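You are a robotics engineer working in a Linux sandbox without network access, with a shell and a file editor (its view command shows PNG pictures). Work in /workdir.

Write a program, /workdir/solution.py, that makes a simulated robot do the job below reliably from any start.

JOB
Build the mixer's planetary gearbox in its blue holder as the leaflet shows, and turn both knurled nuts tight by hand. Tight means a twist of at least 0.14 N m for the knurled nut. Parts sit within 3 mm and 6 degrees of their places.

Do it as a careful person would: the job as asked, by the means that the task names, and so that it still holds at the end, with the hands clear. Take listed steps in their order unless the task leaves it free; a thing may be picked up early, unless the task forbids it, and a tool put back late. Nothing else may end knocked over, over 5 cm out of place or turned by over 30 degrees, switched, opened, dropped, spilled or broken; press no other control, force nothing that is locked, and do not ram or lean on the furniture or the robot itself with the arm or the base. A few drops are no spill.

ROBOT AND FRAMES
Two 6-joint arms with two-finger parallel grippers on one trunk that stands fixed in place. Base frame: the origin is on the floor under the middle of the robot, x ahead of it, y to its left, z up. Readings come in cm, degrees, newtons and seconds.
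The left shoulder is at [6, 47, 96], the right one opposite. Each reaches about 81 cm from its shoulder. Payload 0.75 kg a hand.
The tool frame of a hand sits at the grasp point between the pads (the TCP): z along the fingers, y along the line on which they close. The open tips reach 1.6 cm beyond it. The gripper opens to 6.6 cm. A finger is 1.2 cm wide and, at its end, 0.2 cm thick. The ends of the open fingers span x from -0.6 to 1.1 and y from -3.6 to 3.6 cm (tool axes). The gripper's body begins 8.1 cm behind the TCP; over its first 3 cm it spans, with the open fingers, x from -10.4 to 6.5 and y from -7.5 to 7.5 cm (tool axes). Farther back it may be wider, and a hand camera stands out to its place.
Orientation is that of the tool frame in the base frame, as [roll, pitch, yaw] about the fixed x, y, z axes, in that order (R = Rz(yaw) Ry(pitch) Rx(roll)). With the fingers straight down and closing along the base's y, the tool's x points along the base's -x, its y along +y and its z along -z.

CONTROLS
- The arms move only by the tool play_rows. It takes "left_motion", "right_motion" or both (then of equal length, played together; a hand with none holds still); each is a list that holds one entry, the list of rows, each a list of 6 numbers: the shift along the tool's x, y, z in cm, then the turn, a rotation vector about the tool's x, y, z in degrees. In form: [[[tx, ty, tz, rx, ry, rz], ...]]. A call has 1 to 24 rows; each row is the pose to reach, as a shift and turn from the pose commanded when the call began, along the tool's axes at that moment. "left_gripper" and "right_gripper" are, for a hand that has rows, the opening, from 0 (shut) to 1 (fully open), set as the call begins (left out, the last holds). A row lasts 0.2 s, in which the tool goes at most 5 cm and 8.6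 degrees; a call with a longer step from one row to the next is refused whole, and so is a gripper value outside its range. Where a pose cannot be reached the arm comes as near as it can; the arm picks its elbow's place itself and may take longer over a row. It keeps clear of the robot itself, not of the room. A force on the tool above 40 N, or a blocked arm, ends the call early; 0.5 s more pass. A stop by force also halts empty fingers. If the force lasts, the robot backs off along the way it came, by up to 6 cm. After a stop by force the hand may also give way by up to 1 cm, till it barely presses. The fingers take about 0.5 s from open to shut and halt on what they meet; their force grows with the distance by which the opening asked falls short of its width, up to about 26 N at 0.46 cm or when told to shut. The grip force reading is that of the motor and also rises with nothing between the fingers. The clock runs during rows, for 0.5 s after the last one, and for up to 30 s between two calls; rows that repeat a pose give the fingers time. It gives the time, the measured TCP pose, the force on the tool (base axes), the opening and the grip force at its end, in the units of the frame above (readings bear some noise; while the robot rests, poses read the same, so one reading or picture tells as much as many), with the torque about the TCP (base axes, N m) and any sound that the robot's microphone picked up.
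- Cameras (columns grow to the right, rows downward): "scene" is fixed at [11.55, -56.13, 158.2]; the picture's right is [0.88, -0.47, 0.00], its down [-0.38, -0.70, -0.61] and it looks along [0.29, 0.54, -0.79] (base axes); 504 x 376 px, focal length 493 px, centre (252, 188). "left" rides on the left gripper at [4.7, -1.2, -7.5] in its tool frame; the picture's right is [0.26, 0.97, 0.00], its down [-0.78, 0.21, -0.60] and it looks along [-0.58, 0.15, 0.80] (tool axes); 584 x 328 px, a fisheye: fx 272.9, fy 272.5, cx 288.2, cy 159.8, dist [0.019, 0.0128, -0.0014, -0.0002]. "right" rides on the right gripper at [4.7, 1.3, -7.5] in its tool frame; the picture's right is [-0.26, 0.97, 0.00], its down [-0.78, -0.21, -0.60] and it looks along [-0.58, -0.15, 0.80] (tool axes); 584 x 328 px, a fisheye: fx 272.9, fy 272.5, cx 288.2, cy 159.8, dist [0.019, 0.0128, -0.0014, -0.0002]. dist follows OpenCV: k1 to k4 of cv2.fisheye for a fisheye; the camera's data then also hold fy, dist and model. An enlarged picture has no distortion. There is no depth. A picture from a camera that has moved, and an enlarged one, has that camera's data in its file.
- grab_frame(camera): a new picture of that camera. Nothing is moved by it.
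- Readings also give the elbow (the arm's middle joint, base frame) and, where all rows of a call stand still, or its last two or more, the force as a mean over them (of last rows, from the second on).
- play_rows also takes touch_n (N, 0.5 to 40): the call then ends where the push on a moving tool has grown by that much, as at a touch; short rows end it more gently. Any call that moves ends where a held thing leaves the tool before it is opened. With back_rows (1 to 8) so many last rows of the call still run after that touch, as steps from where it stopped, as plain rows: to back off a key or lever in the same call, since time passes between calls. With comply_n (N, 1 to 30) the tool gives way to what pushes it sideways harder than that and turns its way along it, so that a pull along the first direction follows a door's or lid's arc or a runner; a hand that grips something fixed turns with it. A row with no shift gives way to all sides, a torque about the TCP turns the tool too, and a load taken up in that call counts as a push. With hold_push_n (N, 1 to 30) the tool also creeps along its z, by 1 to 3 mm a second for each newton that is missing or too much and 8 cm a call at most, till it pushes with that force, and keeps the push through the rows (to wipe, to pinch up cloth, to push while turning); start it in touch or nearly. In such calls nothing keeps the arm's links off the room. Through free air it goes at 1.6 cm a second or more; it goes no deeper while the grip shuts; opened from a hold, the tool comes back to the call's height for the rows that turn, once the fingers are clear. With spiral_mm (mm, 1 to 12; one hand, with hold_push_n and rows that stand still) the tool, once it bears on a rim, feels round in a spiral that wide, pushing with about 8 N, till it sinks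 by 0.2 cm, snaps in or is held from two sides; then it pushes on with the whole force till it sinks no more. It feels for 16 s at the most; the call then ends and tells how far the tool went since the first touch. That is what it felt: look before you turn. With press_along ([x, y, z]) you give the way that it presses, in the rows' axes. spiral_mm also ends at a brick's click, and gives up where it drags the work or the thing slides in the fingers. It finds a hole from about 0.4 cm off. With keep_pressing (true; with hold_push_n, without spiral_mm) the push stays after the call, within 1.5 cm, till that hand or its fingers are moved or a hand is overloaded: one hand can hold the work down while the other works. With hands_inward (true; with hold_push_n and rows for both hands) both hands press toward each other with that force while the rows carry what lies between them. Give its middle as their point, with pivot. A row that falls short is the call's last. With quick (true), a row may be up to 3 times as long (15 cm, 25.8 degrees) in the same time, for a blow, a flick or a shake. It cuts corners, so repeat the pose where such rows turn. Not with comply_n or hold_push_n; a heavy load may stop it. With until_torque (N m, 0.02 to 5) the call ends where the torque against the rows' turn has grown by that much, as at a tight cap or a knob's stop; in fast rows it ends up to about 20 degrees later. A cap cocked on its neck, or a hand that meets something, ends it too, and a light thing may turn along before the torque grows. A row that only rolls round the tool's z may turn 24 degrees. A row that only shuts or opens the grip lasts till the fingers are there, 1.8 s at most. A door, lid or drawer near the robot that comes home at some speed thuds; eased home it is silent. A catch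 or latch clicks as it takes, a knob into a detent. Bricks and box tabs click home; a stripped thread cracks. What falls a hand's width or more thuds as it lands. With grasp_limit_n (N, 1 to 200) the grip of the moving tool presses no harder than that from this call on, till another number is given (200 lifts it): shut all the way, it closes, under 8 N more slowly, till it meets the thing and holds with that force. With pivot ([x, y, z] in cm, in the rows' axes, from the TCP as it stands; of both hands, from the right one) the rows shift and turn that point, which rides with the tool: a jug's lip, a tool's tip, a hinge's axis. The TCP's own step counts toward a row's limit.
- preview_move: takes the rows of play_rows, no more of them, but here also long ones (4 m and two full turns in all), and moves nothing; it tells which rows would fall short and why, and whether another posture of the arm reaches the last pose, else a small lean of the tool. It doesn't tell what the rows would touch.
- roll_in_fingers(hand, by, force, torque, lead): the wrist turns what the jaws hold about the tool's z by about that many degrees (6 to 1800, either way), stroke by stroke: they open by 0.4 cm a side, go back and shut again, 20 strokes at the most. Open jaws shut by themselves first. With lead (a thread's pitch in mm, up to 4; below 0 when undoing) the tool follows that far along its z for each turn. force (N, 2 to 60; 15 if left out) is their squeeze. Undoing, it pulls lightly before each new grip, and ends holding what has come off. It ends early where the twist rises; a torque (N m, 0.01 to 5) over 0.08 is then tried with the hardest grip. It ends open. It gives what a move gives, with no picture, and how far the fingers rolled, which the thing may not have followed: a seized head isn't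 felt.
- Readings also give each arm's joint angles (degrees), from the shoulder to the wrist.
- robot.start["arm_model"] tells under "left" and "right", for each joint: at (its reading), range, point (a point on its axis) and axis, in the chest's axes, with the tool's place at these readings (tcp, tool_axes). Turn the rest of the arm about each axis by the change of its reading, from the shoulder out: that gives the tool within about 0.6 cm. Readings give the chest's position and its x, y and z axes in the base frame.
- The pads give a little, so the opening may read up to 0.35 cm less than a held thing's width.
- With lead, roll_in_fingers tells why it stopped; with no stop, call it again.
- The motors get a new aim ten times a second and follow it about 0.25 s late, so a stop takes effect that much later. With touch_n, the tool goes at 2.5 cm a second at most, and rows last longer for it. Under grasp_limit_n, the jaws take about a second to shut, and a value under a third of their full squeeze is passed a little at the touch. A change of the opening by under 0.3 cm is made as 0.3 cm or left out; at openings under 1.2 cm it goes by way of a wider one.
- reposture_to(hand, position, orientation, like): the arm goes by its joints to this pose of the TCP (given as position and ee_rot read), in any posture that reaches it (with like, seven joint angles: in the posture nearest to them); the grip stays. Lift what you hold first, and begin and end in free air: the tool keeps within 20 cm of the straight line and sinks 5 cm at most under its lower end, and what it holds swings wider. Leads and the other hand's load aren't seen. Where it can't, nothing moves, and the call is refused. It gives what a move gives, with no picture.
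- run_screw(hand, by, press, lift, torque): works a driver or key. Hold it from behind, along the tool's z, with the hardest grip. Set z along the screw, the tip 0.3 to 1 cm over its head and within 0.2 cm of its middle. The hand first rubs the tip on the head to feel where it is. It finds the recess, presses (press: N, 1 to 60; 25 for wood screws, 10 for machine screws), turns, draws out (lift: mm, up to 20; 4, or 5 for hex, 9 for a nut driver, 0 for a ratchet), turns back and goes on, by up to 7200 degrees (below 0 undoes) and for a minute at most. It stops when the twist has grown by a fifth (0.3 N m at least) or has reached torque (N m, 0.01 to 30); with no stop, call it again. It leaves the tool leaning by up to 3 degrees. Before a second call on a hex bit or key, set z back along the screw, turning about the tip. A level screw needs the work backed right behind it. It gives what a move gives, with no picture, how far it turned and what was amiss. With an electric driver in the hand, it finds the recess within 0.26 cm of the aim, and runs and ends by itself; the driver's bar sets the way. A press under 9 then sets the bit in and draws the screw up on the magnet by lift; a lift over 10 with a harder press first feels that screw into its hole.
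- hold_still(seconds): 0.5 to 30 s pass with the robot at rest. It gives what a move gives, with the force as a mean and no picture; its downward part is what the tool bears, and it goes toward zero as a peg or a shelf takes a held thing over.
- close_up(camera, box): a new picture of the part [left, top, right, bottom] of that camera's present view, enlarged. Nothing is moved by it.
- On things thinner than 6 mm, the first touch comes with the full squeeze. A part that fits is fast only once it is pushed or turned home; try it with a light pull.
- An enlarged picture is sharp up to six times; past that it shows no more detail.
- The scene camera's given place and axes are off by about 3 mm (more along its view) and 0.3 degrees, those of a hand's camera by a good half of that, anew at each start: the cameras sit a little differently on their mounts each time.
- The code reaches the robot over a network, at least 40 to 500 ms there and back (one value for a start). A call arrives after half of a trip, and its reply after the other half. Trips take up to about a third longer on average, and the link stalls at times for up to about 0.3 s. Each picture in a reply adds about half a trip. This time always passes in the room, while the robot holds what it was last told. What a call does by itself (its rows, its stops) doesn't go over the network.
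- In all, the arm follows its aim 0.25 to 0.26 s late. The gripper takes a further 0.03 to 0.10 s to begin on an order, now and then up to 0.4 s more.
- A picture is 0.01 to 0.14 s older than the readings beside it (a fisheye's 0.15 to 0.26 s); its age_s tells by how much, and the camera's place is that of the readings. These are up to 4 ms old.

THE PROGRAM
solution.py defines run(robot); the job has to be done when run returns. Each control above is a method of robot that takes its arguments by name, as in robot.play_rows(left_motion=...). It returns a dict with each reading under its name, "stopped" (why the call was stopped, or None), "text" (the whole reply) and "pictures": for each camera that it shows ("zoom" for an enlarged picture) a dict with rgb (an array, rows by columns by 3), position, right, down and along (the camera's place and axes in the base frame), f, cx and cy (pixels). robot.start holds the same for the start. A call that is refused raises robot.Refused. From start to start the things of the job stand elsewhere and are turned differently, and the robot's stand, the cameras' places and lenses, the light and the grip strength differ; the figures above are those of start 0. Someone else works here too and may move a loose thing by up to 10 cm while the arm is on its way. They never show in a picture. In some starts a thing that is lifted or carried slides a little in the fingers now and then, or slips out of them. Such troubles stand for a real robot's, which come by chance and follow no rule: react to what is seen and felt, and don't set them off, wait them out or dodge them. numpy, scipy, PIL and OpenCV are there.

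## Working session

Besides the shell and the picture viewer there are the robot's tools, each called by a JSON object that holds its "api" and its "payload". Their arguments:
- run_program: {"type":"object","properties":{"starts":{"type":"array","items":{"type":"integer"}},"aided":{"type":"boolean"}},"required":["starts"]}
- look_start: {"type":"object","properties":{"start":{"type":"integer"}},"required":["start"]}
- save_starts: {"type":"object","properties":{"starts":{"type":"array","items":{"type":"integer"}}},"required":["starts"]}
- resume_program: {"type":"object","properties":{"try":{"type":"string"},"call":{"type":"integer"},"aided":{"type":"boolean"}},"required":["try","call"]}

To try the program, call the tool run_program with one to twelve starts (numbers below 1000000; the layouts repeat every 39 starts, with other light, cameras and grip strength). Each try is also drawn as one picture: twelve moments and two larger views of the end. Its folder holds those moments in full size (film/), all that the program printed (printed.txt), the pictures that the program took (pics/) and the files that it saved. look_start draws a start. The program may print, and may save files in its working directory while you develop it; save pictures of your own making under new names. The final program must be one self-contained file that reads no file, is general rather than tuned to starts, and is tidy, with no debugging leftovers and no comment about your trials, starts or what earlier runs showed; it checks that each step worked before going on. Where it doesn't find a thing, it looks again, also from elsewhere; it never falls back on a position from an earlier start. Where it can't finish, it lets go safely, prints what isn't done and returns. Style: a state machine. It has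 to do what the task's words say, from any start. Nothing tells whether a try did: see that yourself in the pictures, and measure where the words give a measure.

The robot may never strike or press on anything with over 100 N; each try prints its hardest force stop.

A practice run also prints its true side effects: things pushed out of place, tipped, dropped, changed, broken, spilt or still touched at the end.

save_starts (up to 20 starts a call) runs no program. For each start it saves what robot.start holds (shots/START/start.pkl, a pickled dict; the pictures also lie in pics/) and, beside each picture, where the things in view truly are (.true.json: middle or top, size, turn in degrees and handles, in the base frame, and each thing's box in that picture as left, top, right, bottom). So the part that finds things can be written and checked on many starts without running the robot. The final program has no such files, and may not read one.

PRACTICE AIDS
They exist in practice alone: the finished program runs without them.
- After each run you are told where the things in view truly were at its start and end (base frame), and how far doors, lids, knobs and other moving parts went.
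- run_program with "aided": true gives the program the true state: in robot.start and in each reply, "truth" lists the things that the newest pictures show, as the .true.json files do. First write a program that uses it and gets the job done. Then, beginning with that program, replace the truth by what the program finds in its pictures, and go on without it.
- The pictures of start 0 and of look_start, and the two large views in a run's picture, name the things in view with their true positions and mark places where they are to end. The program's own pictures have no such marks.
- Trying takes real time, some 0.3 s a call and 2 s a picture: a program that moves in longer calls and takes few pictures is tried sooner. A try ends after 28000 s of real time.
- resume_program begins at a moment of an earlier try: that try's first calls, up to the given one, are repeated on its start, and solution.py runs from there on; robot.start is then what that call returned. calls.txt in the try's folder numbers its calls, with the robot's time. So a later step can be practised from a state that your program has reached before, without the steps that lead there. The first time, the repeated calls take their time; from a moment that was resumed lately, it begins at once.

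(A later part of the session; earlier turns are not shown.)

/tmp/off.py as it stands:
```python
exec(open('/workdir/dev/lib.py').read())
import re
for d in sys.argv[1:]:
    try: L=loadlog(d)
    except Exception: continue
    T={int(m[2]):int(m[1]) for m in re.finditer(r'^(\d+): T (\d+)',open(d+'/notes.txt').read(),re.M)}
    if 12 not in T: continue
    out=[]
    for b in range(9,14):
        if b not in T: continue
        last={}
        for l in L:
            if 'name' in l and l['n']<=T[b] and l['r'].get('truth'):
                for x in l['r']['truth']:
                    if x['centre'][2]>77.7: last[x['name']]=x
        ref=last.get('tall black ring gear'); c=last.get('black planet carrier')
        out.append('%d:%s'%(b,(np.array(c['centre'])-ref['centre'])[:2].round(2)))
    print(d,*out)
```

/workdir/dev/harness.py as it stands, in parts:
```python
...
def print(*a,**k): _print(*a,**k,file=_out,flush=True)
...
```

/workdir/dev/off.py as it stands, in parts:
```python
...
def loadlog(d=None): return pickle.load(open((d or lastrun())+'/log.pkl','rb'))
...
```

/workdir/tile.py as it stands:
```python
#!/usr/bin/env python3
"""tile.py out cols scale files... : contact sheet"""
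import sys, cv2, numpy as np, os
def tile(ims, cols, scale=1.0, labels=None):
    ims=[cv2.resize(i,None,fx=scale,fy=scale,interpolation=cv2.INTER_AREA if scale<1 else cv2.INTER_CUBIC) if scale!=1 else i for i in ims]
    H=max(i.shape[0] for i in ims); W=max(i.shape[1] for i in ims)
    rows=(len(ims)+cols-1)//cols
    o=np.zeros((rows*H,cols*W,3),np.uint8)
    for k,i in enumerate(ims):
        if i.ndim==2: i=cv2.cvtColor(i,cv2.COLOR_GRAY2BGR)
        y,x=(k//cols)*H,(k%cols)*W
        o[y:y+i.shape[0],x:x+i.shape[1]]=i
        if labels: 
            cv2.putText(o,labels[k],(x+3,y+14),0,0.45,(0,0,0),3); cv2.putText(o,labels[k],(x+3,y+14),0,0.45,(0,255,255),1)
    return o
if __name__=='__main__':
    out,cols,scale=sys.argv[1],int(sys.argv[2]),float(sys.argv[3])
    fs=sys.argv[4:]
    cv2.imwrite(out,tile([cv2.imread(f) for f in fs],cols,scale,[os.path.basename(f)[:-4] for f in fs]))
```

```bash
cd /workdir; cat src/e_arm.py; cat dev/harness.py dev/t1.py dev/n0.py
```

```text
# ----------------------------------------------------------------------------------------------
# The arms.
# ----------------------------------------------------------------------------------------------

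JOINTS = [0, 1, 3, 4, 5, 6]
SHOULDER = 1
PLAY = np.array([0.3, 1.7, 0.3, 0.3, 0.2, 0.4])  # how far a joint's aim turns back before it follows


class Trouble(Exception):
    """A step did not go as planned."""


class Chain:
    """The angles of an arm's six joints against the pose of its tool."""

    def __init__(self, model, chest):
        at = np.array(model["at"])[JOINTS]
        _, self.shoulder, elbow, _, wrist, _ = np.array(model["point"])[JOINTS] + chest
        self.limits = np.array(model["range"])[JOINTS].T
        self.sense = np.sign(model["axis"][0][2])
        upper = elbow - self.shoulder
        self.upper, self.fore = length(upper), length(wrist - elbow)
        self.hand = length(model["tcp"] + chest - wrist)
        self.crook = math.atan2(upper @ heading(self.sense * at[0]), upper[2]) / RAD - at[1]

    def forward(self, angles):
        swing, shoulder, elbow, twist, bend, roll = angles
        base = about_z(self.sense * swing)
        fore = base @ about_y(shoulder + elbow)
        tool = fore @ about_z(self.sense * twist) @ about_y(bend) @ about_z(self.sense * roll)
        return pose(self.shoulder + self.upper * base @ about_y(shoulder + self.crook)[:, 2]
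                    + self.fore * fore[:, 2] + self.hand * tool[:, 2], tool)

    def backward(self, tool):
        """The angles for a pose, with the elbow up and the wrist bent forward; None if too far."""
        x, y, z = tool[:3, 3] - self.hand * tool[:3, 2] - self.shoulder
        span = math.hypot(x, y, z)
        if not 10 < span < self.upper + self.fore + 2:
            return None
        span = min(span, self.upper + self.fore - 0.2)
        swing = math.atan2(y, x) / RAD
        elbow = math.acos((span ** 2 - self.upper ** 2 - self.fore ** 2) / (2 * self.upper * self.fore))
        shoulder = math.atan2(math.hypot(x, y), z) - math.atan2(
            self.fore * math.sin(elbow), self.upper + self.fore * math.cos(elbow))
        wrist = (about_z(swing) @ about_y((shoulder + elbow) / RAD)).T @ tool[:3, :3]
        return np.array([self.sense * swing, shoulder / RAD - self.crook, elbow / RAD + self.crook,
                         self.sense * math.atan2(wrist[1, 2], wrist[0, 2]) / RAD,
                         math.acos(min(1.0, wrist[2, 2])) / RAD,
                         self.sense * math.atan2(wrist[2, 1], -wrist[2, 0]) / RAD])

    def nearest(self, tool, angles):
        """The angles for a pose that lies close to the one at the given angles."""
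        for _ in range(4):
            rates = self.rates(angles)
            angles = angles + np.linalg.solve(rates.T @ rates + 1e-4 * np.eye(6),
                                              rates.T @ gap(tool, self.forward(angles)))
        return angles

    def rates(self, angles):
        here = self.forward(angles)
        return np.stack([gap(self.forward(angles + step), here) for step in np.eye(6) / 100], 1) * 100


class Arm:
    """One arm. Its motors lag behind their aim and the tool lies off their readings; poses given
    to it and read from it are true ones, as well as the pictures have shown them."""

    def __init__(self, robot, name):
        self.robot, self.name = robot, name
        self.chain = Chain(robot.start["arm_model"][name], np.array(robot.start["chest position"]))
        self.note(robot.start)
        self.aim = self.chain.forward(self.angles)
        self.lens = View(robot.start["pictures"][name])
        self.given_mount = self.mount = inverse(self.aim) @ self.lens.frame
        self.offsets = np.zeros(6)
        self.correction = np.eye(4)
        self.lag = np.array([-0.1, -1.8, 0.3, 0.0, -0.5, -0.2])
        self.play = PLAY / 2
        self.asked = FULL_OPENING

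    def note(self, reply):
        rotation = Rotation.from_euler("xyz", reply[self.name + "_ee_rot"], degrees=True)
        self.angles = self.chain.nearest(pose(reply[self.name + "_position"], rotation.as_matrix()),
                                         np.array(reply[self.name + "_joint angles"])[JOINTS])
        self.opening = reply[self.name + "_opening"]
        self.force = np.array(reply[self.name + "_wrist_force"])
        self.torque = np.array(reply[self.name + "_wrist_torque"])

    @property
    def tool(self):
        return self.tool_at(self.angles)

    def tool_at(self, angles):
        return self.correction @ self.chain.forward(angles + self.offsets)

    def angles_for(self, tool):
        angles = self.chain.backward(inverse(self.correction) @ tool)
        return None if angles is None else angles - self.offsets

    def strain(self, tool):
        """How awkward a pose is for the arm: 0 at ease, 1 or more where it must not be sent."""
        angles = self.angles_for(tool)
        if angles is None:
            return 9.0
        low, high = self.chain.limits
        room = np.minimum(angles - low, high - angles).min()
        return max(0.0, (12 - room) / 8, (50 - angles[2]) / 24, (30 - angles[4]) / 18,
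                   (abs(angles[3]) - 100) / 40)

    def send(self, aims, **options):
        """Send the motors' aim through these poses. Returns why it was stopped, if it was."""
        for first in range(0, len(aims), 24):
            back = inverse(self.aim)
            rows = [[*(back @ aim)[:3, 3].tolist(), *turn_of((back @ aim)[:3, :3]).tolist()]
                    for aim in aims[first:first + 24]]
            reply = self.robot.play_rows(**{self.name + "_motion": [rows]}, **options)
            self.note(reply)
            self.aim = aims[first + len(rows) - 1]
            if reply["stopped"]:
                self.aim = self.chain.forward(self.angles)
                return reply["stopped"]
            if "out of reach" in reply["text"]:
                self.aim_here(reply)
                return "out of reach"
        return None

    def aim_here(self, reply):
        """Set the motors' aim, which is not known after a row fell short, to where the tool is."""
        self.aim = self.chain.forward(self.angles)
        self.note(self.robot.reposture_to(
            hand=self.name, position=reply[self.name + "_position"],
            orientation=reply[self.name + "_ee_rot"], like=reply[self.name + "_joint angles"]))

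    @property
    def lead(self):
        return self.chain.nearest(self.aim, self.angles) - self.angles

    def drive(self, path, **options):
        """Run the joints' aim through these angles."""
        aims = [self.aim]
        for aim in map(self.chain.forward, path):
            start, way = aims[-1], gap(aim, aims[-1])
            count = int(max(length(way[:3]) / 4.8, length(way[3:]) / 8.3)) + 1
            aims += [between(start, aim, (k + 1) / count) for k in range(count)]
        stopped = self.send(aims[1:], **options)
        if stopped:
            self.play = PLAY / 2
            raise Trouble(stopped)

    def follow(self, path, **options):
        """Run the joints through these angles, leading each by its usual lag in the way it goes."""
        aims, last = [], self.angles
        for angles in path:
            before = self.play
            self.play = np.where(np.abs(angles - last) > 0.015, PLAY * (angles > last), before)
            if abs(self.play - before)[SHOULDER] > 0.6:
                aims.append(last + self.lag + self.play)
            aims.append(angles + self.lag + self.play)
            last = angles
        self.drive(aims, **options)
        self.lag = self.lag + np.clip(last - self.angles, -0.6, 0.6) / 4

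    def glide(self, path, pace=1.0, **options):
        """Follow a line of joint angles, easing in and out."""
        path = np.vstack([self.angles, path])
        low, high = self.chain.limits
        if np.abs(np.diff(path, axis=0)).max() > 35 or not ((low < path) & (path < high))[1:].all():
            raise Trouble("the joints cannot follow this way")
        tools = [self.chain.forward(angles) for angles in path]
        ways = np.array([gap(*pair) for pair in itertools.pairwise(tools)])
        marks = np.cumsum(np.r_[0, np.maximum(length(ways[:, :3]) / 3, length(ways[:, 3:]) / 7)])
        marks /= pace
        ease = min(marks[-1] / 2, 1.5)
        count = int(marks[-1] + 2 * ease) + 2
        speed = np.minimum(np.arange(count) + 0.7, np.arange(count)[::-1] + 0.3).clip(0, 2 * ease + 0.01)
        times = np.cumsum(speed) / speed.sum() * marks[-1]
        self.follow(np.stack([np.interp(times, marks, joint) for joint in path.T], 1), **options)

    def through(self, tools):
        """Joint angles for these poses."""
        path = [self.angles_for(tool) for tool in tools]
        if any(angles is None for angles in path):
            raise Trouble("out of reach")
        return path

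    def line(self, start, end):
        """Joint angles along the straight line between two poses."""
        way = gap(end, start)
        count = int(max(length(way[:3]), length(way[3:]) / 3)) + 1
        return self.through(between(start, end, (k + 1) / count) for k in range(count))

    def slide(self, target, pace=0.6, **options):
        self.glide(self.line(self.tool, target), pace, **options)

    def rise(self, height, pace):
        """Go straight up, at first slowly."""
        start = self.tool
        self.slide(shifted(start, UP * 1.2), 0.15)
        self.slide(shifted(start, UP * height), pace)

    def miss(self, target, point):
        """Shift of a point of the tool, and turn, that are left to the target."""
        return np.r_[carry(target, point) - carry(self.tool, point), gap(target, self.tool)[3:]]

    def approach(self, miss, point, side_lead=0.8):
        """One fine step. A joint that turns back gets lost in its play, so few of them do. The aim
        gets at most so far beside a tool that is held up."""
        if length(miss[:2]) > 4 or length(miss[3:]) > 25:
            raise Trouble("the arm is far from its place")
        rates = self.chain.rates(self.angles + self.offsets)
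        rates[:3] += np.cross(rates[3:].T * RAD, self.tool[:3, :3] @ point).T
        weights = np.array([50, 50, 12, 2, 2, 1])
        gains = np.r_[0.65, 0.65, 0.85, [np.clip(length(miss[3:]) / 3, 0.4, 0.9)] * 3]
        weighted = np.vstack([rates * weights[:, None], 1.5 * np.eye(6)])
        wanted = np.r_[miss * weights * gains, np.zeros(6)]
        ways, choices = np.where(self.play > PLAY / 2, 1, -1), []
        for signs in map(np.array, itertools.product((1, -1), repeat=6)):
            amounts, left = nnls(weighted * signs, wanted)
            bother = (signs != ways) @ [2, 9 * (ways[SHOULDER] > 0), 3, 1, 2, 0.1]
            choices.append((left ** 2 + bother, amounts * signs))
        change = min(choices, key=lambda choice: choice[0])[1]
        lead = self.lead - 0.6 * PLAY * ways * (change * ways < -0.01)
        sideways = rates[:2] @ lead
        if length(sideways) > side_lead:
            lead -= np.linalg.solve(rates, np.r_[sideways - side_lead * unit(sideways), np.zeros(4)])
        if change[SHOULDER] > 0.01:
            lead[SHOULDER] = max(self.lead[SHOULDER], self.lag[SHOULDER] + PLAY[SHOULDER] - 0.4)
        elif change[SHOULDER] < -0.01:
            lead[SHOULDER] = min(self.lead[SHOULDER], self.lag[SHOULDER] + 0.3)
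        self.play = np.where(np.abs(change) > 0.01, PLAY * (change > 0), self.play)
        self.drive([self.angles + lead + share * change for share in (0.7, 1)])

    def settle(self, target, point=PINCH, within=0.08, under=0.3):
        """Bring a point of the tool to where it lies in the target pose, or at most so far under."""
        for tried in range(24):
            miss, slack = self.miss(target, point), max(1, tried / 8)
            if (length(miss[:2]) < within * slack and -0.1 < miss[2] / slack < under
                    and length(miss[3:]) < 1.2 * slack):
                return
            if tried % 7 == 4 and length(miss[3:]) > 1.5 * slack:  # fine steps mend no tilt
                self.slide(shifted(target, UP * 0.6), 0.3)
            else:
                self.approach(np.r_[miss[:2], max(miss[2], -0.4), miss[3:]], point)
        raise Trouble("the arm does not get to its place")

    def relax(self):
        """Take the downward push off the tool."""
        lead = self.lead
        lead[SHOULDER] = min(lead[SHOULDER], self.lag[SHOULDER] + PLAY[SHOULDER] - 0.5)
        self.drive([self.angles + lead])

    def grip(self, opening, force=200):
        self.asked = float(np.clip(opening, 0, FULL_OPENING))
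        return self.send([self.aim], grasp_limit_n=force,
                         **{self.name + "_gripper": self.asked / FULL_OPENING})

    def holds(self, kind):
        return self.asked == 0 and abs(self.opening + 0.1 - kind.width) < 0.3

    def look(self, point, radius):
        """An enlarged picture of what lies round a point."""
        self.lens.frame = self.tool @ self.mount
        reply = self.robot.close_up(camera=self.name, box=self.lens.box_round(point, radius))
        return self.view_of(reply["pictures"]["zoom"])

    def look_wide(self):
        return self.view_of(self.robot.grab_frame(camera=self.name)["pictures"][self.name])

    def look_at_fingers(self):
        """A picture of the open fingers, placed in the tool's frame."""
        view = self.look(carry(self.tool, [0.3, 0, 1]), 4.5)
        view.blockers, view.frame = [], self.mount
        return view

    def correct(self, motion, view):
        """Take in that the world appeared in a view as if moved so."""
        back = inverse(motion)
        self.correction = back @ self.correction
        view.frame = back @ view.frame
        view.blockers = [(shape, back @ frame, grow) for shape, frame, grow in view.blockers]

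    def view_of(self, picture):
        self.angles = self.chain.nearest(camera_frame(picture) @ inverse(self.given_mount), self.angles)
        view = View(picture, self.tool @ self.mount, self.lens.bench)
        view.blockers.append((fingers(round(self.opening, 1)), self.tool, 0.06))
        return view
# ---- development harness ----
import pickle, time, os, traceback
np.set_printoptions(precision=2, suppress=True, linewidth=220)
class DBG: n=0; views=[]; log=[]; robot=None; t0=time.time(); truth={}; last=None
_print=print; _out=open('notes.txt','w')
def print(*a,**k): _print(*a,**k,file=_out,flush=True)
def note(*a):
    print('%d:'%DBG.n, *[('%.2f'%x if isinstance(x,(float,np.floating)) else x) for x in a])
class Proxy:
    def __init__(s,r): s._r=r; s.start=r.start; s.Refused=r.Refused; s._truth(r.start)
    def _truth(s,r):
        if r.get('truth'): DBG.last=r['truth']
    def __getattr__(s,name):
        f=getattr(s._r,name)
        def call(**k):
            DBG.n+=1; r=f(**k); s._truth(r)
            ex=[l for l in r['text'].split('\n') if not l.startswith(('left_','right_','chest','time_s','truth')) and 'joints allow' not in l and 'cx and cy' not in l and 'stops so far' not in l]
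            if ex and name not in('close_up','grab_frame'): print('%d: !!'%DBG.n,name,ex)
            DBG.log.append(dict(n=DBG.n,name=name,args=k,r={a:b for a,b in r.items() if a not in('pictures','text')}))
            return r
        return call
_init=View.__init__
def _vinit(s,picture,frame=None,bench=None):
    _init(s,picture,frame,picture.get('bench',bench)); s.n=DBG.n; s.marks=[]; s.meta={k:v for k,v in picture.items() if k!='rgb'}; s.meta['bench']=s.bench
    DBG.log.append(dict(view=s.n,meta=s.meta,frame=s.frame))
    flush_views(); DBG.views.append(s)
View.__init__=_vinit
def flush_views(keep=3):
    while len(DBG.views)>keep:
        v=DBG.views.pop(0)
        if not v.marks: continue
        im=cv2.resize((255*(v.rgb/255.)**.8).astype(np.uint8),None,fx=1.5,fy=1.5,interpolation=cv2.INTER_CUBIC)
        for k,px in enumerate(v.marks[-4:]):
            for u in (px+.5)*1.5-.5: cv2.circle(im,tuple(np.round(u*16).astype(int).tolist()),13,[(255,0,0),(0,255,255),(255,0,255),(255,255,0)][k],-1,cv2.LINE_AA,4)
        cv2.imwrite('dbg_%04d.jpg'%v.n,im[...,::-1])
_fit=fit
def fit(views,bodies,pivot,spread,others=(),*a,**k):
    r=_fit(views,bodies,pivot,spread,others,*a,**k)
    for v in views:
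        key=tuple(id(b[0]) for b in bodies); px=v.edges([(s,r.motion@f) for s,f in bodies],others)[1]
        if getattr(v,'key',None)==key:
            if r.match>=v.best: v.marks[-1]=px; v.best=r.match
        else: v.marks.append(px); v.key=key; v.best=r.match
        DBG.log.append(dict(fit=v.n,meta=v.meta,frame=v.frame,bodies=[(shape_name(s),f) for s,f in bodies],others=[(shape_name(s),f,g) for s,f,g in [*others,*v.blockers]],motion=r.motion,match=r.match))
    return r
KINDS_BY={'gearbox housing':HOUSING,'large ball bearing':LARGE_BEARING,'output carrier':OUTPUT_CARRIER,'steel planet gear':STEEL_PLANET,'tall black ring gear':TALL_RING,'black planet carrier':BLACK_CARRIER,'bronze planet gear':BRONZE_PLANET,'short bronze ring gear':SHORT_RING,'motor pinion':PINION,'gearbox end cover':COVER,'small ball bearing':SMALL_BEARING,'knurled nut':NUT}
def shape_name(s):
    for n,k in globals().items():
        if k is s or (isinstance(k,Kind) and k.shape is s): return n
    return round(2*abs(s.corners[0][0][1]),1) if len(s.corners)==6 else None
def true_thing(x):
    k=KINDS_BY[x['name']]; return Thing(k,pose([*x['centre'][:2],x['foot_top_z'][0]],yaw=x['yaw']+90*k.eared))
def show_truth(kind):
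    for x in DBG.last or []:
        if KINDS_BY.get(x['name']) is kind: print('   truth',x['centre'],x['foot_top_z'],'yaw',x['yaw'],'tilt',x['tilt'])
def dump(job):
    flush_views(0); pickle.dump(DBG.log,open('log.pkl','wb')); _print('real %.0f s, cpu %.0f s, calls %d'%(time.time()-DBG.t0,time.process_time(),DBG.n))
_drive=Arm.drive
def _d(s,path,**k):
    q0=s.angles.copy(); l0=s.lead; pl=s.play.copy()
    try: return _drive(s,path,**k)
    finally: DBG.log.append(dict(drive=DBG.n,arm=s.name,q0=q0,lead0=l0,aim=np.array(path[-1]),q=s.angles.copy(),lead=s.lead,lag=s.lag.copy(),play=pl,force=s.force,n=len(path)))
Arm.drive=_d
class _P(pickle.Pickler):
    def persistent_id(s,o):
        if isinstance(o,Proxy): return ('robot',)
        if isinstance(o,(Kind,enum.Enum)) or (isinstance(o,Shape) and o is HOLDER) or (isinstance(o,type) and o.__module__==__name__):
            if isinstance(o,enum.Enum): return ('e',type(o).__name__,o.name)
            for n,k in globals().items():
                if k is o: return ('g',n)
        if isinstance(o,View): return ('view',getattr(o,'role','scene'),o.meta)
class _U(pickle.Unpickler):
    def persistent_load(s,p):
        if p[0]=='robot': return DBG.robot
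        if p[0]=='g': return globals()[p[1]]
        if p[0]=='e': return globals()[p[1]][p[2]]
        return View({**p[2],'rgb':np.zeros((328,584,3) if p[2].get('model')=='fisheye' else (376,504,3),np.uint8)})
def checkpoint(job):
    with open('state_%04d.pkl'%DBG.n,'wb') as f: _P(f).dump((DBG.n,job))
def restore():
    import io,base64
    DBG.n,job=_U(io.BytesIO(base64.b64decode(RESUME))).load()
    for k,v in dict(turned=0,stroke=None,failed=[],failed_strokes=[],doubts=[],interrupted=State.CHOOSE).items(): job.__dict__.setdefault(k,v)
    job.plan=None; return job
RESUME=None
UPTO=19
def judge(job):
    thing=job.plan.thing
    xs=[x for x in DBG.last or [] if KINDS_BY.get(x['name']) is thing.kind]
    x=min(xs,key=lambda x:length(np.array(x['centre'])-thing.middle),default=None)
    if x is None: return
    ok=x['tilt']<4 and abs(x['foot_top_z'][0]-job.seat[2,3])<.35
    print('   TRUTH',x['centre'],x['foot_top_z'],'tilt',x['tilt'],'seat z %.2f'%job.seat[2,3],'' if ok else 'BAD')
class Stop(Exception): pass
_next=Job.next_step
def _n(job): judge(job); return _next(job)
Job.next_step=_n
_choose=Job.choose
def _c(job):
    if getattr(job,'judged',None)!=len(job.built):
        job.judged=len(job.built); checkpoint(job); note('T',len(job.built),'%.0f'%(time.time()-DBG.t0))
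        if not job.built: note('STOCK',[(t.kind.name,t.frame[:3,3].round(1).tolist(),round(tilt_of(t.frame))) for t in job.world.things if t.frame[2,3]>74.01 or tipped(t.frame)],len(job.world.things),[k.name for k in job.lacking()])
    if len(job.built)>=UPTO: raise Stop
    return _choose(job)
Job.choose=_c
def run(robot):
    DBG.robot=robot=Proxy(robot); job=restore() if RESUME else Job(robot)
    try: job.run()
    except Stop: pass
    except Exception: traceback.print_exc()
    finally: _print('built',len(job.built),job.doubts); dump(job)
def nut_truth(job,tag):
    for x in DBG.last or []:
        if x['name']=='knurled nut' and length(np.array(x['centre'][:2])-job.seat[:2,3])<2: print('   ',tag,'truth',x['centre'],x['foot_top_z'],'yaw',x['yaw'],'tilt',x['tilt'])
```

```bash
cd /workdir; ls runs/042_start56 | grep -v dbg_ | head -20; grep -v "gearbox 0\|turned \|  ident" runs/042_start56/notes.txt | awk -F: '$1>=280' | head -50 | cut -c1-260
```

```text
calls.txt
film
film.png
log.pkl
notes.txt
pics
printed.txt
solution.py
state_0101.pkl
state_0264.pkl
state_0299.pkl
282: grip 0.76 [-0.02 -0.    0.06  0.17 -0.05 -0.  ]
284: grip 0.89 [-0.    0.01 -0.03 -0.17 -0.2  -0.  ]
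284: seen [ 0.08 -0.14 -5.79 -0.27  0.39  0.12] over entry 4.89
287: grip 0.84 [-0.   -0.   -0.02 -0.09 -0.09  0.  ]
287: seen [ 0.02 -0.06 -1.5  -0.04 -0.2  -0.23] over entry 0.60
293: down 0.60/0.06/0 0.35/0.13/2 -0.06/0.15/2 0.02/0.13/1 -0.01/0.13/2 -0.16/0.04/2 -0.38/0.07/0 left 0.02
294: grip 0.79 [-0.    0.   -0.01  0.04  0.06 -0.  ]
294: seen [ 0.04 -0.01 -0.51 -0.36 -0.58  0.26] over entry -0.39
299: placed 0.74 [-0.02 -0.02  0.01 -0.11 -0.1  -0.  ]
299: T 2 380
299: == output carrier right -10 0 250 0.26  [ 32.09 -42.19  77.  ] 0.00
303: locate output carrier 0.13 [-0.5   1.47 -0.47  0.    0.11  1.03]
pick: the output carrier is not where it was
306: lacking ['output carrier']
311: lacking ['output carrier']
314: lacking ['output carrier']
316: block 0.73 308 8.95
316: block 0.70 309 8.34
317: lacking ['output carrier']
319: block 0.74 171 16.19
326: lacking ['output carrier']
328: block 0.67 304 9.18
328: block 0.58 303 7.16
331: lacking ['output carrier']
336: lacking ['output carrier']
342: lacking ['output carrier']
346: block 0.64 333 11.05
348: lacking ['output carrier']
354: lacking ['output carrier']
359: lacking ['output carrier']
363: block 0.72 333 19.95
364: lacking ['output carrier']
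366: block 0.71 333 19.47
367: lacking ['output carrier']
369: block 0.57 149 8.06
373: == output carrier right -80 180 200 3.50 ASIDE [ 52.18 -23.31  75.74] 68.04
376: locate output carrier 0.15 [ 0.14  1.39  0.6   1.85 -0.92 -0.9 ]
pick: the output carrier is not where it was
379: lacking ['output carrier']
383: block 0.73 311 9.29
383: block 0.73 311 7.76
387: lacking ['output carrier']
389: block 0.68 305 9.10
389: block 0.69 305 7.13
392: lacking ['output carrier']
394: block 0.73 306 9.13
394: block 0.72 307 8.20
396: lacking ['output carrier']
398: block 0.64 88 9.42
402: lacking ['output carrier']
```

```bash
cd /workdir; grep -v "gearbox 0\|turned " runs/042_start58/notes.txt | sed -n '/^12[0-9][0-9]: ==/,$p' | head -110 | cut -c1-220
```

```text
1200: == knurled nut right -15 250 90 0.30  [ 43.61 -18.02  74.95] 0.00
1202: locate knurled nut 0.78 [-0.09  0.11 -0.06 -0.17  0.2  12.3 ]
1205: locate knurled nut 0.73 [-0.02 -0.01 -0.04 -0.06  0.05  0.02]
1214: opening 1.88 [ 0.01  0.12  0.06  0.75  0.13 -0.71]
1217: grip 0.58 [-0.02 -0.07 -0.02 -0.05  0.02  1.42]
1220: grip 0.65 [-0.    0.01 -0.01  0.03 -0.01 -0.06]
1220: seen [ 0.05  0.06 -2.02  0.71 -0.21 -0.08] over entry 1.30
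1223: grip 0.64 [ 0.    0.   -0.01  0.03 -0.01  0.02]
1223: seen [-0.08  0.07 -1.44  1.13 -0.05 -0.17] over entry 0.72
1231: down 0.72/0.11/0 0.52/0.05/-0 0.25/0.04/1 0.22/0.12/-0 0.18/0.13/2 0.13/0.10/2 -0.08/0.24/1 -0.08/0.09/1 -0.24/0.05/2 left -0.02
1232: grip 0.62 [-0.01 -0.01 -0.    0.02 -0.02 -0.25]
1232: seen [ 0.02  0.04 -0.56  2.39 -0.2  -0.71] over entry -0.16
1237: placed 0.61 [-0.01  0.08  0.02  0.14 -0.11  1.21]
1237: strokes right -10 0 120
1240: placed 0.60 [-0.02  0.07  0.01 -0.69 -0.58 11.37]
1244: placed 0.66 [ 0.    0.01 -0.32 -0.63 -0.71  0.2 ]
1251: stroke 0 12 [-0.01  0.09  0.  ] [10.1  8.8 -3.5] 1.91 [-0.21 -0.09 -0.06 -0.41  0.32 -0.33] [0. 0. 0.]
1256: stroke 120 200 [ 0.   -0.02 -0.01] [ 7.7  6.4 -6. ] 1.89 [-0.06 -0.04 -0.02  0.07  0.14 -0.21] [0.1  0.04 0.  ]
1260: placed 0.70 [ 0.03  0.05 -0.04 -0.6  -0.94  3.32]
1264: stroke 240 200 [-0.05  0.09  0.03] [ 8.   6.9 -3.9] 1.87 [-0.02 -0.05  0.02  0.12 -0.15 -0.35] [0.14 0.06 0.  ]
1268: stroke 360 200 [-0.19  0.11  0.02] [ 7.7  5.  -3.9] 1.89 [ 0.06  0.11  0.11  0.1  -0.01 -0.02] [0.15 0.09 0.  ]
1273: stroke 480 200 [-0.11  0.07  0.04] [ 9.9  7.5 -5.9] 1.88 [ 0.01 -0.04 -0.01 -0.27  0.34 -0.3 ] [0.12 0.03 0.  ]
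1277: stroke 600 200 [-0.08  0.04  0.01] [10.2  8.6 -4.8] 1.87 [-0.05 -0.07 -0.04 -0.29  0.13 -0.14] [0.11 0.06 0.  ]
1282: stroke 720 200 [ 0.07  0.   -0.01] [ 7.9  6.8 -4.9] 1.89 [ 0.03  0.06  0.02  0.21  0.16 -0.08] [0.14 0.09 0.  ]
1286: placed 0.70 [ 0.03  0.02 -0.03 -0.72 -0.69  2.81]
1288: stroke 840 200 [-0.09  0.07  0.  ] [ 8.4  6.7 -3.5] 1.88 [-0.02 -0.04 -0.06 -0.16  0.11 -0.22] [0.12 0.06 0.  ]
1292: stroke 960 200 [-0.12  0.04 -0.03] [ 8.1  7.3 -3.9] 1.85 [-0.06 -0.03 -0.01  0.11  0.16 -0.38] [0.13 0.09 0.  ]
1297: stroke 1080 200 [ 0.01 -0.1   0.01] [ 7.1  3.9 -4.9] 1.89 [-0.1   0.04 -0.09 -0.05  0.28 -0.08] [0.16 0.1  0.  ]
1301: stroke 1200 200 [ 0.03 -0.01  0.01] [ 5.6  5.3 -4.2] 1.87 [ 0.05 -0.06  0.05  0.01  0.   -0.22] [0.21 0.08 0.  ]
1305: stroke 1320 200 [ 0.04 -0.04  0.  ] [ 5.3  4.3 -4.3] 1.87 [ 0.02  0.03 -0.02  0.07  0.09  0.  ] [0.18 0.11 0.  ]
1309: placed 0.68 [ 0.04  0.04 -0.08 -0.46 -0.84  4.99]
1311: stroke 1440 200 [-0.07  0.02 -0.02] [ 4.8  4.4 -5.8] 1.90 [ 0.03  0.05 -0.06  0.17  0.04 -0.33] [0.17 0.09 0.  ]
1315: stroke 1560 200 [-0.11  0.16 -0.03] [ 8.5  7.6 -4.4] 1.87 [ 0.05 -0.07  0.02 -0.27  0.09 -0.36] [0.15 0.07 0.  ]
1319: stroke 1680 200 [-0.09  0.08 -0.02] [ 8.3  6.1 -2.3] 1.87 [-0.09  0.03 -0.14  0.12 -0.04 -0.05] [0.13 0.1  0.  ]
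1323: stroke 1800 200 [-0.1   0.05  0.03] [ 9.5  7.5 -4.4] 1.90 [-0.02 -0.07  0.02 -0.11 -0.02 -0.37] [0.17 0.09 0.  ]
1327: stroke 1920 200 [-0.1   0.03  0.  ] [ 7.7  8.6 -5.7] 1.87 [ 0.04 -0.02  0.07  0.11 -0.04 -0.55] [0.18 0.12 0.  ]
1331: placed 0.64 [ 0.05  0.04 -0.04 -0.36 -0.78  4.08]
1333: placed 0.62 [ 0.06  0.04 -0.05 -0.36 -0.74  0.03]
screw: the nut does not come down
1337: placed 0.66 [ 0.07  0.04 -0.66 -0.34 -0.14 -0.03]
1340: placed 0.64 [ 0.09  0.07 -0.49  0.2  -0.09  0.13]
1342: placed 0.65 [ 0.03  0.11 -0.51 -0.28  0.   10.9 ]
1344: placed 0.72 [ 0.04  0.06 -0.5  -0.53 -0.24 11.74]
1344: caught 0.56 [-0.01  0.06 -0.45 -0.21 -0.02 -0.27]
check: the knurled nut does not sit in its place
1344: == knurled nut right -10 90 270 0.26  [ 44.7  -12.97  84.19] 0.21
1346: locate knurled nut 0.68 [ 0.03 -0.32 -0.03  0.28 -0.16  0.25]
1349: locate knurled nut 0.63 [ 0.01  0.03 -0.02  0.45  0.15 12.09]
1368: opening 1.88 [-0.04 -0.02 -0.08  0.69 -1.13  0.92]
1370: !! play_rows ['stopped in row 6 (right hand): the held thing left the tool; the commanded pose is now the measured one']
pick: stopped in row 6 (right hand): the held thing left the tool; the commanded pose is now the measured one
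1374: lacking ['knurled nut']
1377:   ident 0.9 motor pinion:0/0.31/0.00
1378:   ident 0.9 motor pinion:1/0.32/0.00
1379:   ident 1.9 steel planet:0/0.34/0.00 motor pinion:0/0.19/0.00
1379:   ident 0.9 motor pinion:0/0.32/0.00
1380:   ident 0.9 motor pinion:0/0.23/0.00
1380:   ident 1.6 steel planet:0/0.67/0.33
1380: lacking ['knurled nut']
1383:   ident 2.7 knurled nut:84/0.54/0.00 knurled nut:93/0.33/0.00 knurled nut:70/0.33/0.00
1383:   ident 0.9 motor pinion:0/0.31/0.00
1384:   ident 2.3 knurled nut:68/0.34/0.00 knurled nut:69/0.31/0.00 knurled nut:94/0.28/0.00
1384:   ident 0.9 motor pinion:0/0.30/0.00
1385:   ident 0.9 motor pinion:0/0.30/0.00
1385: lacking ['knurled nut']
1390:   ident 0.9 motor pinion:0/0.29/0.00
1390:   ident 0.9 motor pinion:0/0.18/0.00
1391:   ident 2.0 motor pinion:0/0.34/0.00
1391:   ident 0.9 motor pinion:0/0.35/0.00
1391:   ident 1.0 motor pinion:0/0.18/0.00
1391: lacking ['knurled nut']
1395: block 0.68 237 16.50
1395: lacking ['knurled nut']
1397: block 0.74 162 12.43
1398:   ident 5.8 steel planet:0/0.34/0.00 black planet carrier:0/0.23/0.00 motor pinion:0/0.22/0.00
1398:   ident 0.9 motor pinion:0/0.22/0.00
1398:   ident 0.9 motor pinion:0/0.26/0.00
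1399:   ident 9.6 motor pinion:1/0.20/0.00 tall black ring gear:0/0.19/0.00
1400:   ident 5.2 steel planet:0/0.24/0.00 black planet carrier:0/0.22/0.00 motor pinion:0/0.21/0.00
1400:   ident 0.9 motor pinion:0/0.25/0.00
1400: lacking ['knurled nut']
1405:   ident 1.7 steel planet:0/0.20/0.00 motor pinion:0/0.13/0.00
1405:   ident 0.9 motor pinion:0/0.29/0.00
1406:   ident 0.9 motor pinion:0/0.25/0.00
1406:   ident 0.9 motor pinion:0/0.17/0.00
1406: lacking ['knurled nut']
1410: block 0.76 163 8.77
1411:   ident 1.5 steel planet:0/0.14/0.00 motor pinion:0/0.13/0.00
1411: lacking ['knurled nut']
1413: block 0.73 193 16.10
1414:   ident 9.6 motor pinion:1/0.27/0.00 steel planet:0/0.21/0.00 black planet carrier:0/0.11/0.00
1415:   ident 11.3 motor pinion:1/0.26/0.00 steel planet:0/0.21/0.00 tall black ring gear:0/0.17/0.00
1415: lacking ['knurled nut']
1419: lacking ['knurled nut']
1422: lacking ['knurled nut']
1426: block 0.81 166 12.56
1427:   ident 2.6 motor pinion:0/0.15/0.00
1427:   ident 0.9 motor pinion:0/0.22/0.00
1427:   ident 1.3
1428:   ident 5.8 steel planet:0/0.29/0.00 motor pinion:0/0.23/0.00 black planet carrier:0/0.19/0.00
1428:   ident 0.9 motor pinion:0/0.24/0.00
1428:   ident 0.9 motor pinion:0/0.24/0.00
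1429:   ident 0.9 motor pinion:0/0.18/0.00
1429:   ident 1.8 motor pinion:0/0.28/0.00 knurled nut:90/0.24/0.00 knurled nut:90/0.13/0.00
1430:   ident 5.8 steel planet:0/0.23/0.00 motor pinion:0/0.22/0.00 black planet carrier:0/0.18/0.00
1430:   ident 0.9 motor pinion:0/0.24/0.00
1431:   ident 5.4 steel planet:0/0.30/0.00 housing:1/0.21/0.00 motor pinion:0/0.20/0.00
1431:   ident 0.9 motor pinion:0/0.24/0.00
1432:   ident 6.4 knurled nut:67/0.54/0.00 black planet carrier:0/0.40/0.00 knurled nut:0/0.34/0.00
1432:   ident 0.9 motor pinion:0/0.19/0.00
```

```bash
cd /workdir; cat runs/042_start56/printed.txt | cut -c1-300 | head -30; ls runs/042_start56/pics | sed -n 40,70p; grep -n "STOCK" runs/042_start56/notes.txt | cut -c1-300; python3 - <<'P'
import pickle
exec(open('dev/lib.py').read())
L=loadlog('runs/042_start56')
last=None
for e in L:
    if 'r' in e and e['r'].get('truth'):
        for x in e['r']['truth']:
            if x['name']=='output carrier':
                s=(tuple(x['centre']),x['tilt'],tuple(x['foot_top_z']))
                if s!=last: print(e['n'],s); last=s
P
```

```text
built 2 []
real 1024 s, cpu 307 s, calls 559
047_zoom.png
049_zoom.json
049_zoom.png
050_zoom.json
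050_zoom.png
056_zoom.json
056_zoom.png
062_right.json
062_right.png
063_zoom.json
063_zoom.png
064_zoom.json
064_zoom.png
065_zoom.json
065_zoom.png
066_zoom.json
066_zoom.png
069_right.json
069_right.png
070_zoom.json
070_zoom.png
073_right.json
073_right.png
074_zoom.json
074_zoom.png
075_zoom.json
075_zoom.png
077_right.json
077_right.png
078_zoom.json
078_zoom.png
98:101: STOCK [('black planet carrier', [49.9, -24.1, 76.0], 0), ('motor pinion', [46.8, -0.4, 74.6], 0)] 21 []
1 ((31.9, -41.9, 77.0), 0, (74.0, 80.0))
302 ((30.4, -49.1, 77.5), 142, (73.2, 81.7))
303 ((31.3, -50.1, 76.9), 118, (72.9, 80.9))
304 ((31.5, -52.7, 76.1), 87, (73.2, 78.9))
```

View /workdir/runs/042_start56/film.png

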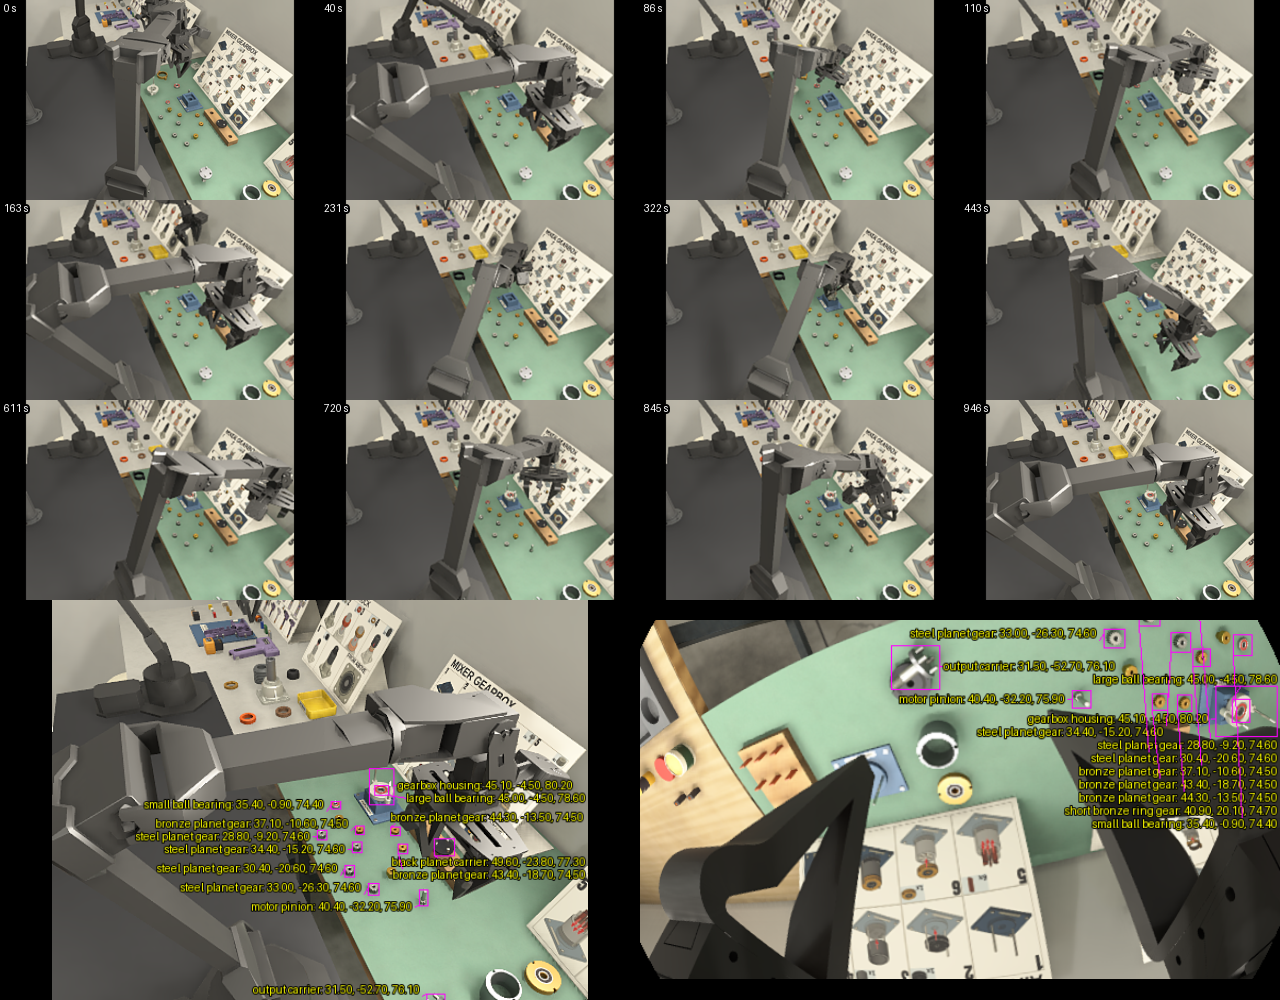

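```bash
cd /workdir; python3 - <<'P'
exec(open('dev/lib.py').read())
L=loadlog('runs/042_start56')
for e in L:
    if 'r' in e and 296<=e['n']<=306:
        r=e['r']; xs=[(x['centre'],x['tilt'],x['yaw']) for x in r.get('truth') or [] if x['name']=='output carrier']
        a=e['args']; rows=len((a.get('right_motion') or a.get('left_motion') or [[]])[0])
        print(e['n'],e['name'],[k for k in a if 'motion' in k],rows,r.get('time_s'),r.get('right_position'),r.get('right_ee_rot'),r.get('left_position'),xs)
P
sed -n 298,306p runs/042_start56/calls.txt | cut -c1-200; ls runs/042_start56/pics | awk -F_ '$1>=299 && $1<=312' | grep png
```

```text
296 play_rows ['left_motion'] 8 426.4 [29.3, -46.49, 104.32] [176.5, 1.4, -179.7] [44.76, -4.24, 81.35] [([31.9, -41.9, 77.0], 0, 144.0)]
297 play_rows ['left_motion'] 8 428.6 [29.3, -46.49, 104.33] [176.5, 1.4, -179.7] [44.77, -4.16, 85.38] [([31.9, -41.9, 77.0], 0, 144.0)]
298 play_rows ['left_motion'] 1 429.5 [29.29, -46.49, 104.33] [176.5, 1.4, -179.7] [44.91, -4.13, 85.71] [([31.9, -41.9, 77.0], 0, 144.0)]
299 close_up [] 0 None None None None [([31.9, -41.9, 77.0], 0, 144.0)]
300 play_rows ['left_motion'] 24 435.7 [29.29, -46.49, 104.33] [176.5, 1.4, -179.7] [32.92, 45.74, 104.45] [([31.9, -41.9, 77.0], 0, 144.0)]
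301 play_rows ['left_motion'] 3 436.9 [29.29, -46.49, 104.33] [176.5, 1.4, -179.7] [29.88, 47.54, 103.99] [([31.9, -41.9, 77.0], 0, 144.0)]
302 play_rows ['right_motion'] 13 440.0 [32.25, -41.37, 84.33] [177.3, -10.2, 178.9] [29.82, 47.55, 103.93] [([30.4, -49.1, 77.5], 142, 172.0)]
303 close_up [] 0 None None None None [([31.3, -50.1, 76.9], 118, -177.0)]
304 play_rows ['right_motion'] 1 441.1 [32.24, -41.37, 84.32] [177.3, -10.2, 178.9] [29.8, 47.55, 103.92] [([31.5, -52.7, 76.1], 87, -149.0)]
305 play_rows ['right_motion'] 8 443.2 [32.33, -41.17, 85.72] [176.5, -9.5, 179.1] [29.77, 47.55, 103.9] [([31.5, -52.7, 76.1], 87, -149.0)]
306 play_rows ['right_motion'] 5 444.8 [32.15, -41.21, 87.38] [176.6, -9.6, 179.2] [29.74, 47.57, 103.88] [([31.5, -52.7, 76.1], 87, -149.0)]
298 429.5 s play_rows
299 429.6 s close_up
300 435.7 s play_rows
301 436.9 s play_rows
302 440.0 s play_rows
303 440.1 s close_up
304 441.1 s play_rows
305 443.2 s play_rows
306 444.8 s play_rows
300_zoom.png
304_zoom.png
307_zoom.png
```

```bash
cd /workdir; python3 - <<'P'
exec(open('dev/lib.py').read())
L=loadlog('runs/042_start56')
for e in L:
    if 'r' in e and e['n']==302:
        print(np.round(e['args']['right_motion'][0],1)); print({k:v for k,v in e['args'].items() if 'motion' not in k})
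P
ls runs/042_start56/dbg_03*| head; ls runs/042_start56/film; python3 tile.py v/a.png 2 1.3 runs/042_start56/dbg_0303.jpg runs/042_start56/pics/300_zoom.png
```

```text
[[-0.   0.2  0.4 -1.1 -0.  -0. ]
 [-0.3  0.3  1.  -1.1  0.3  0. ]
 [-1.   0.5  2.3 -1.2  1.1  0.2]
 [-1.8  0.9  4.5 -1.2  2.5  0.4]
 [-2.5  1.4  7.  -1.2  3.9  0.6]
 [-3.   1.9  9.6 -1.1  5.4  0.9]
 [-3.3  2.4 12.2 -0.9  6.9  1.1]
 [-3.3  2.9 14.8 -0.6  8.4  1.4]
 [-3.7  3.9 16.2 -0.9  4.5  1.5]
 [-3.5  4.2 17.7 -0.6  5.3  1.7]
 [-2.8  4.  19.6 -0.   9.2  1.9]
 [-2.4  3.9 20.7  0.3 11.4  2. ]
 [-2.2  3.9 20.9  0.4 11.9  2.1]]
{'right_gripper': 1.0}
runs/042_start56/dbg_0303.jpg
runs/042_start56/dbg_0311.jpg
runs/042_start56/dbg_0314.jpg
runs/042_start56/dbg_0316.jpg
runs/042_start56/dbg_0317.jpg
runs/042_start56/dbg_0319.jpg
runs/042_start56/dbg_0320.jpg
runs/042_start56/dbg_0321.jpg
runs/042_start56/dbg_0322.jpg
runs/042_start56/dbg_0323.jpg
00_0s.png
01_40s.png
02_86s.png
03_110s.png
04_163s.png
05_231s.png
06_322s.png
07_443s.png
08_611s.png
09_720s.png
10_845s.png
11_946s.png
```

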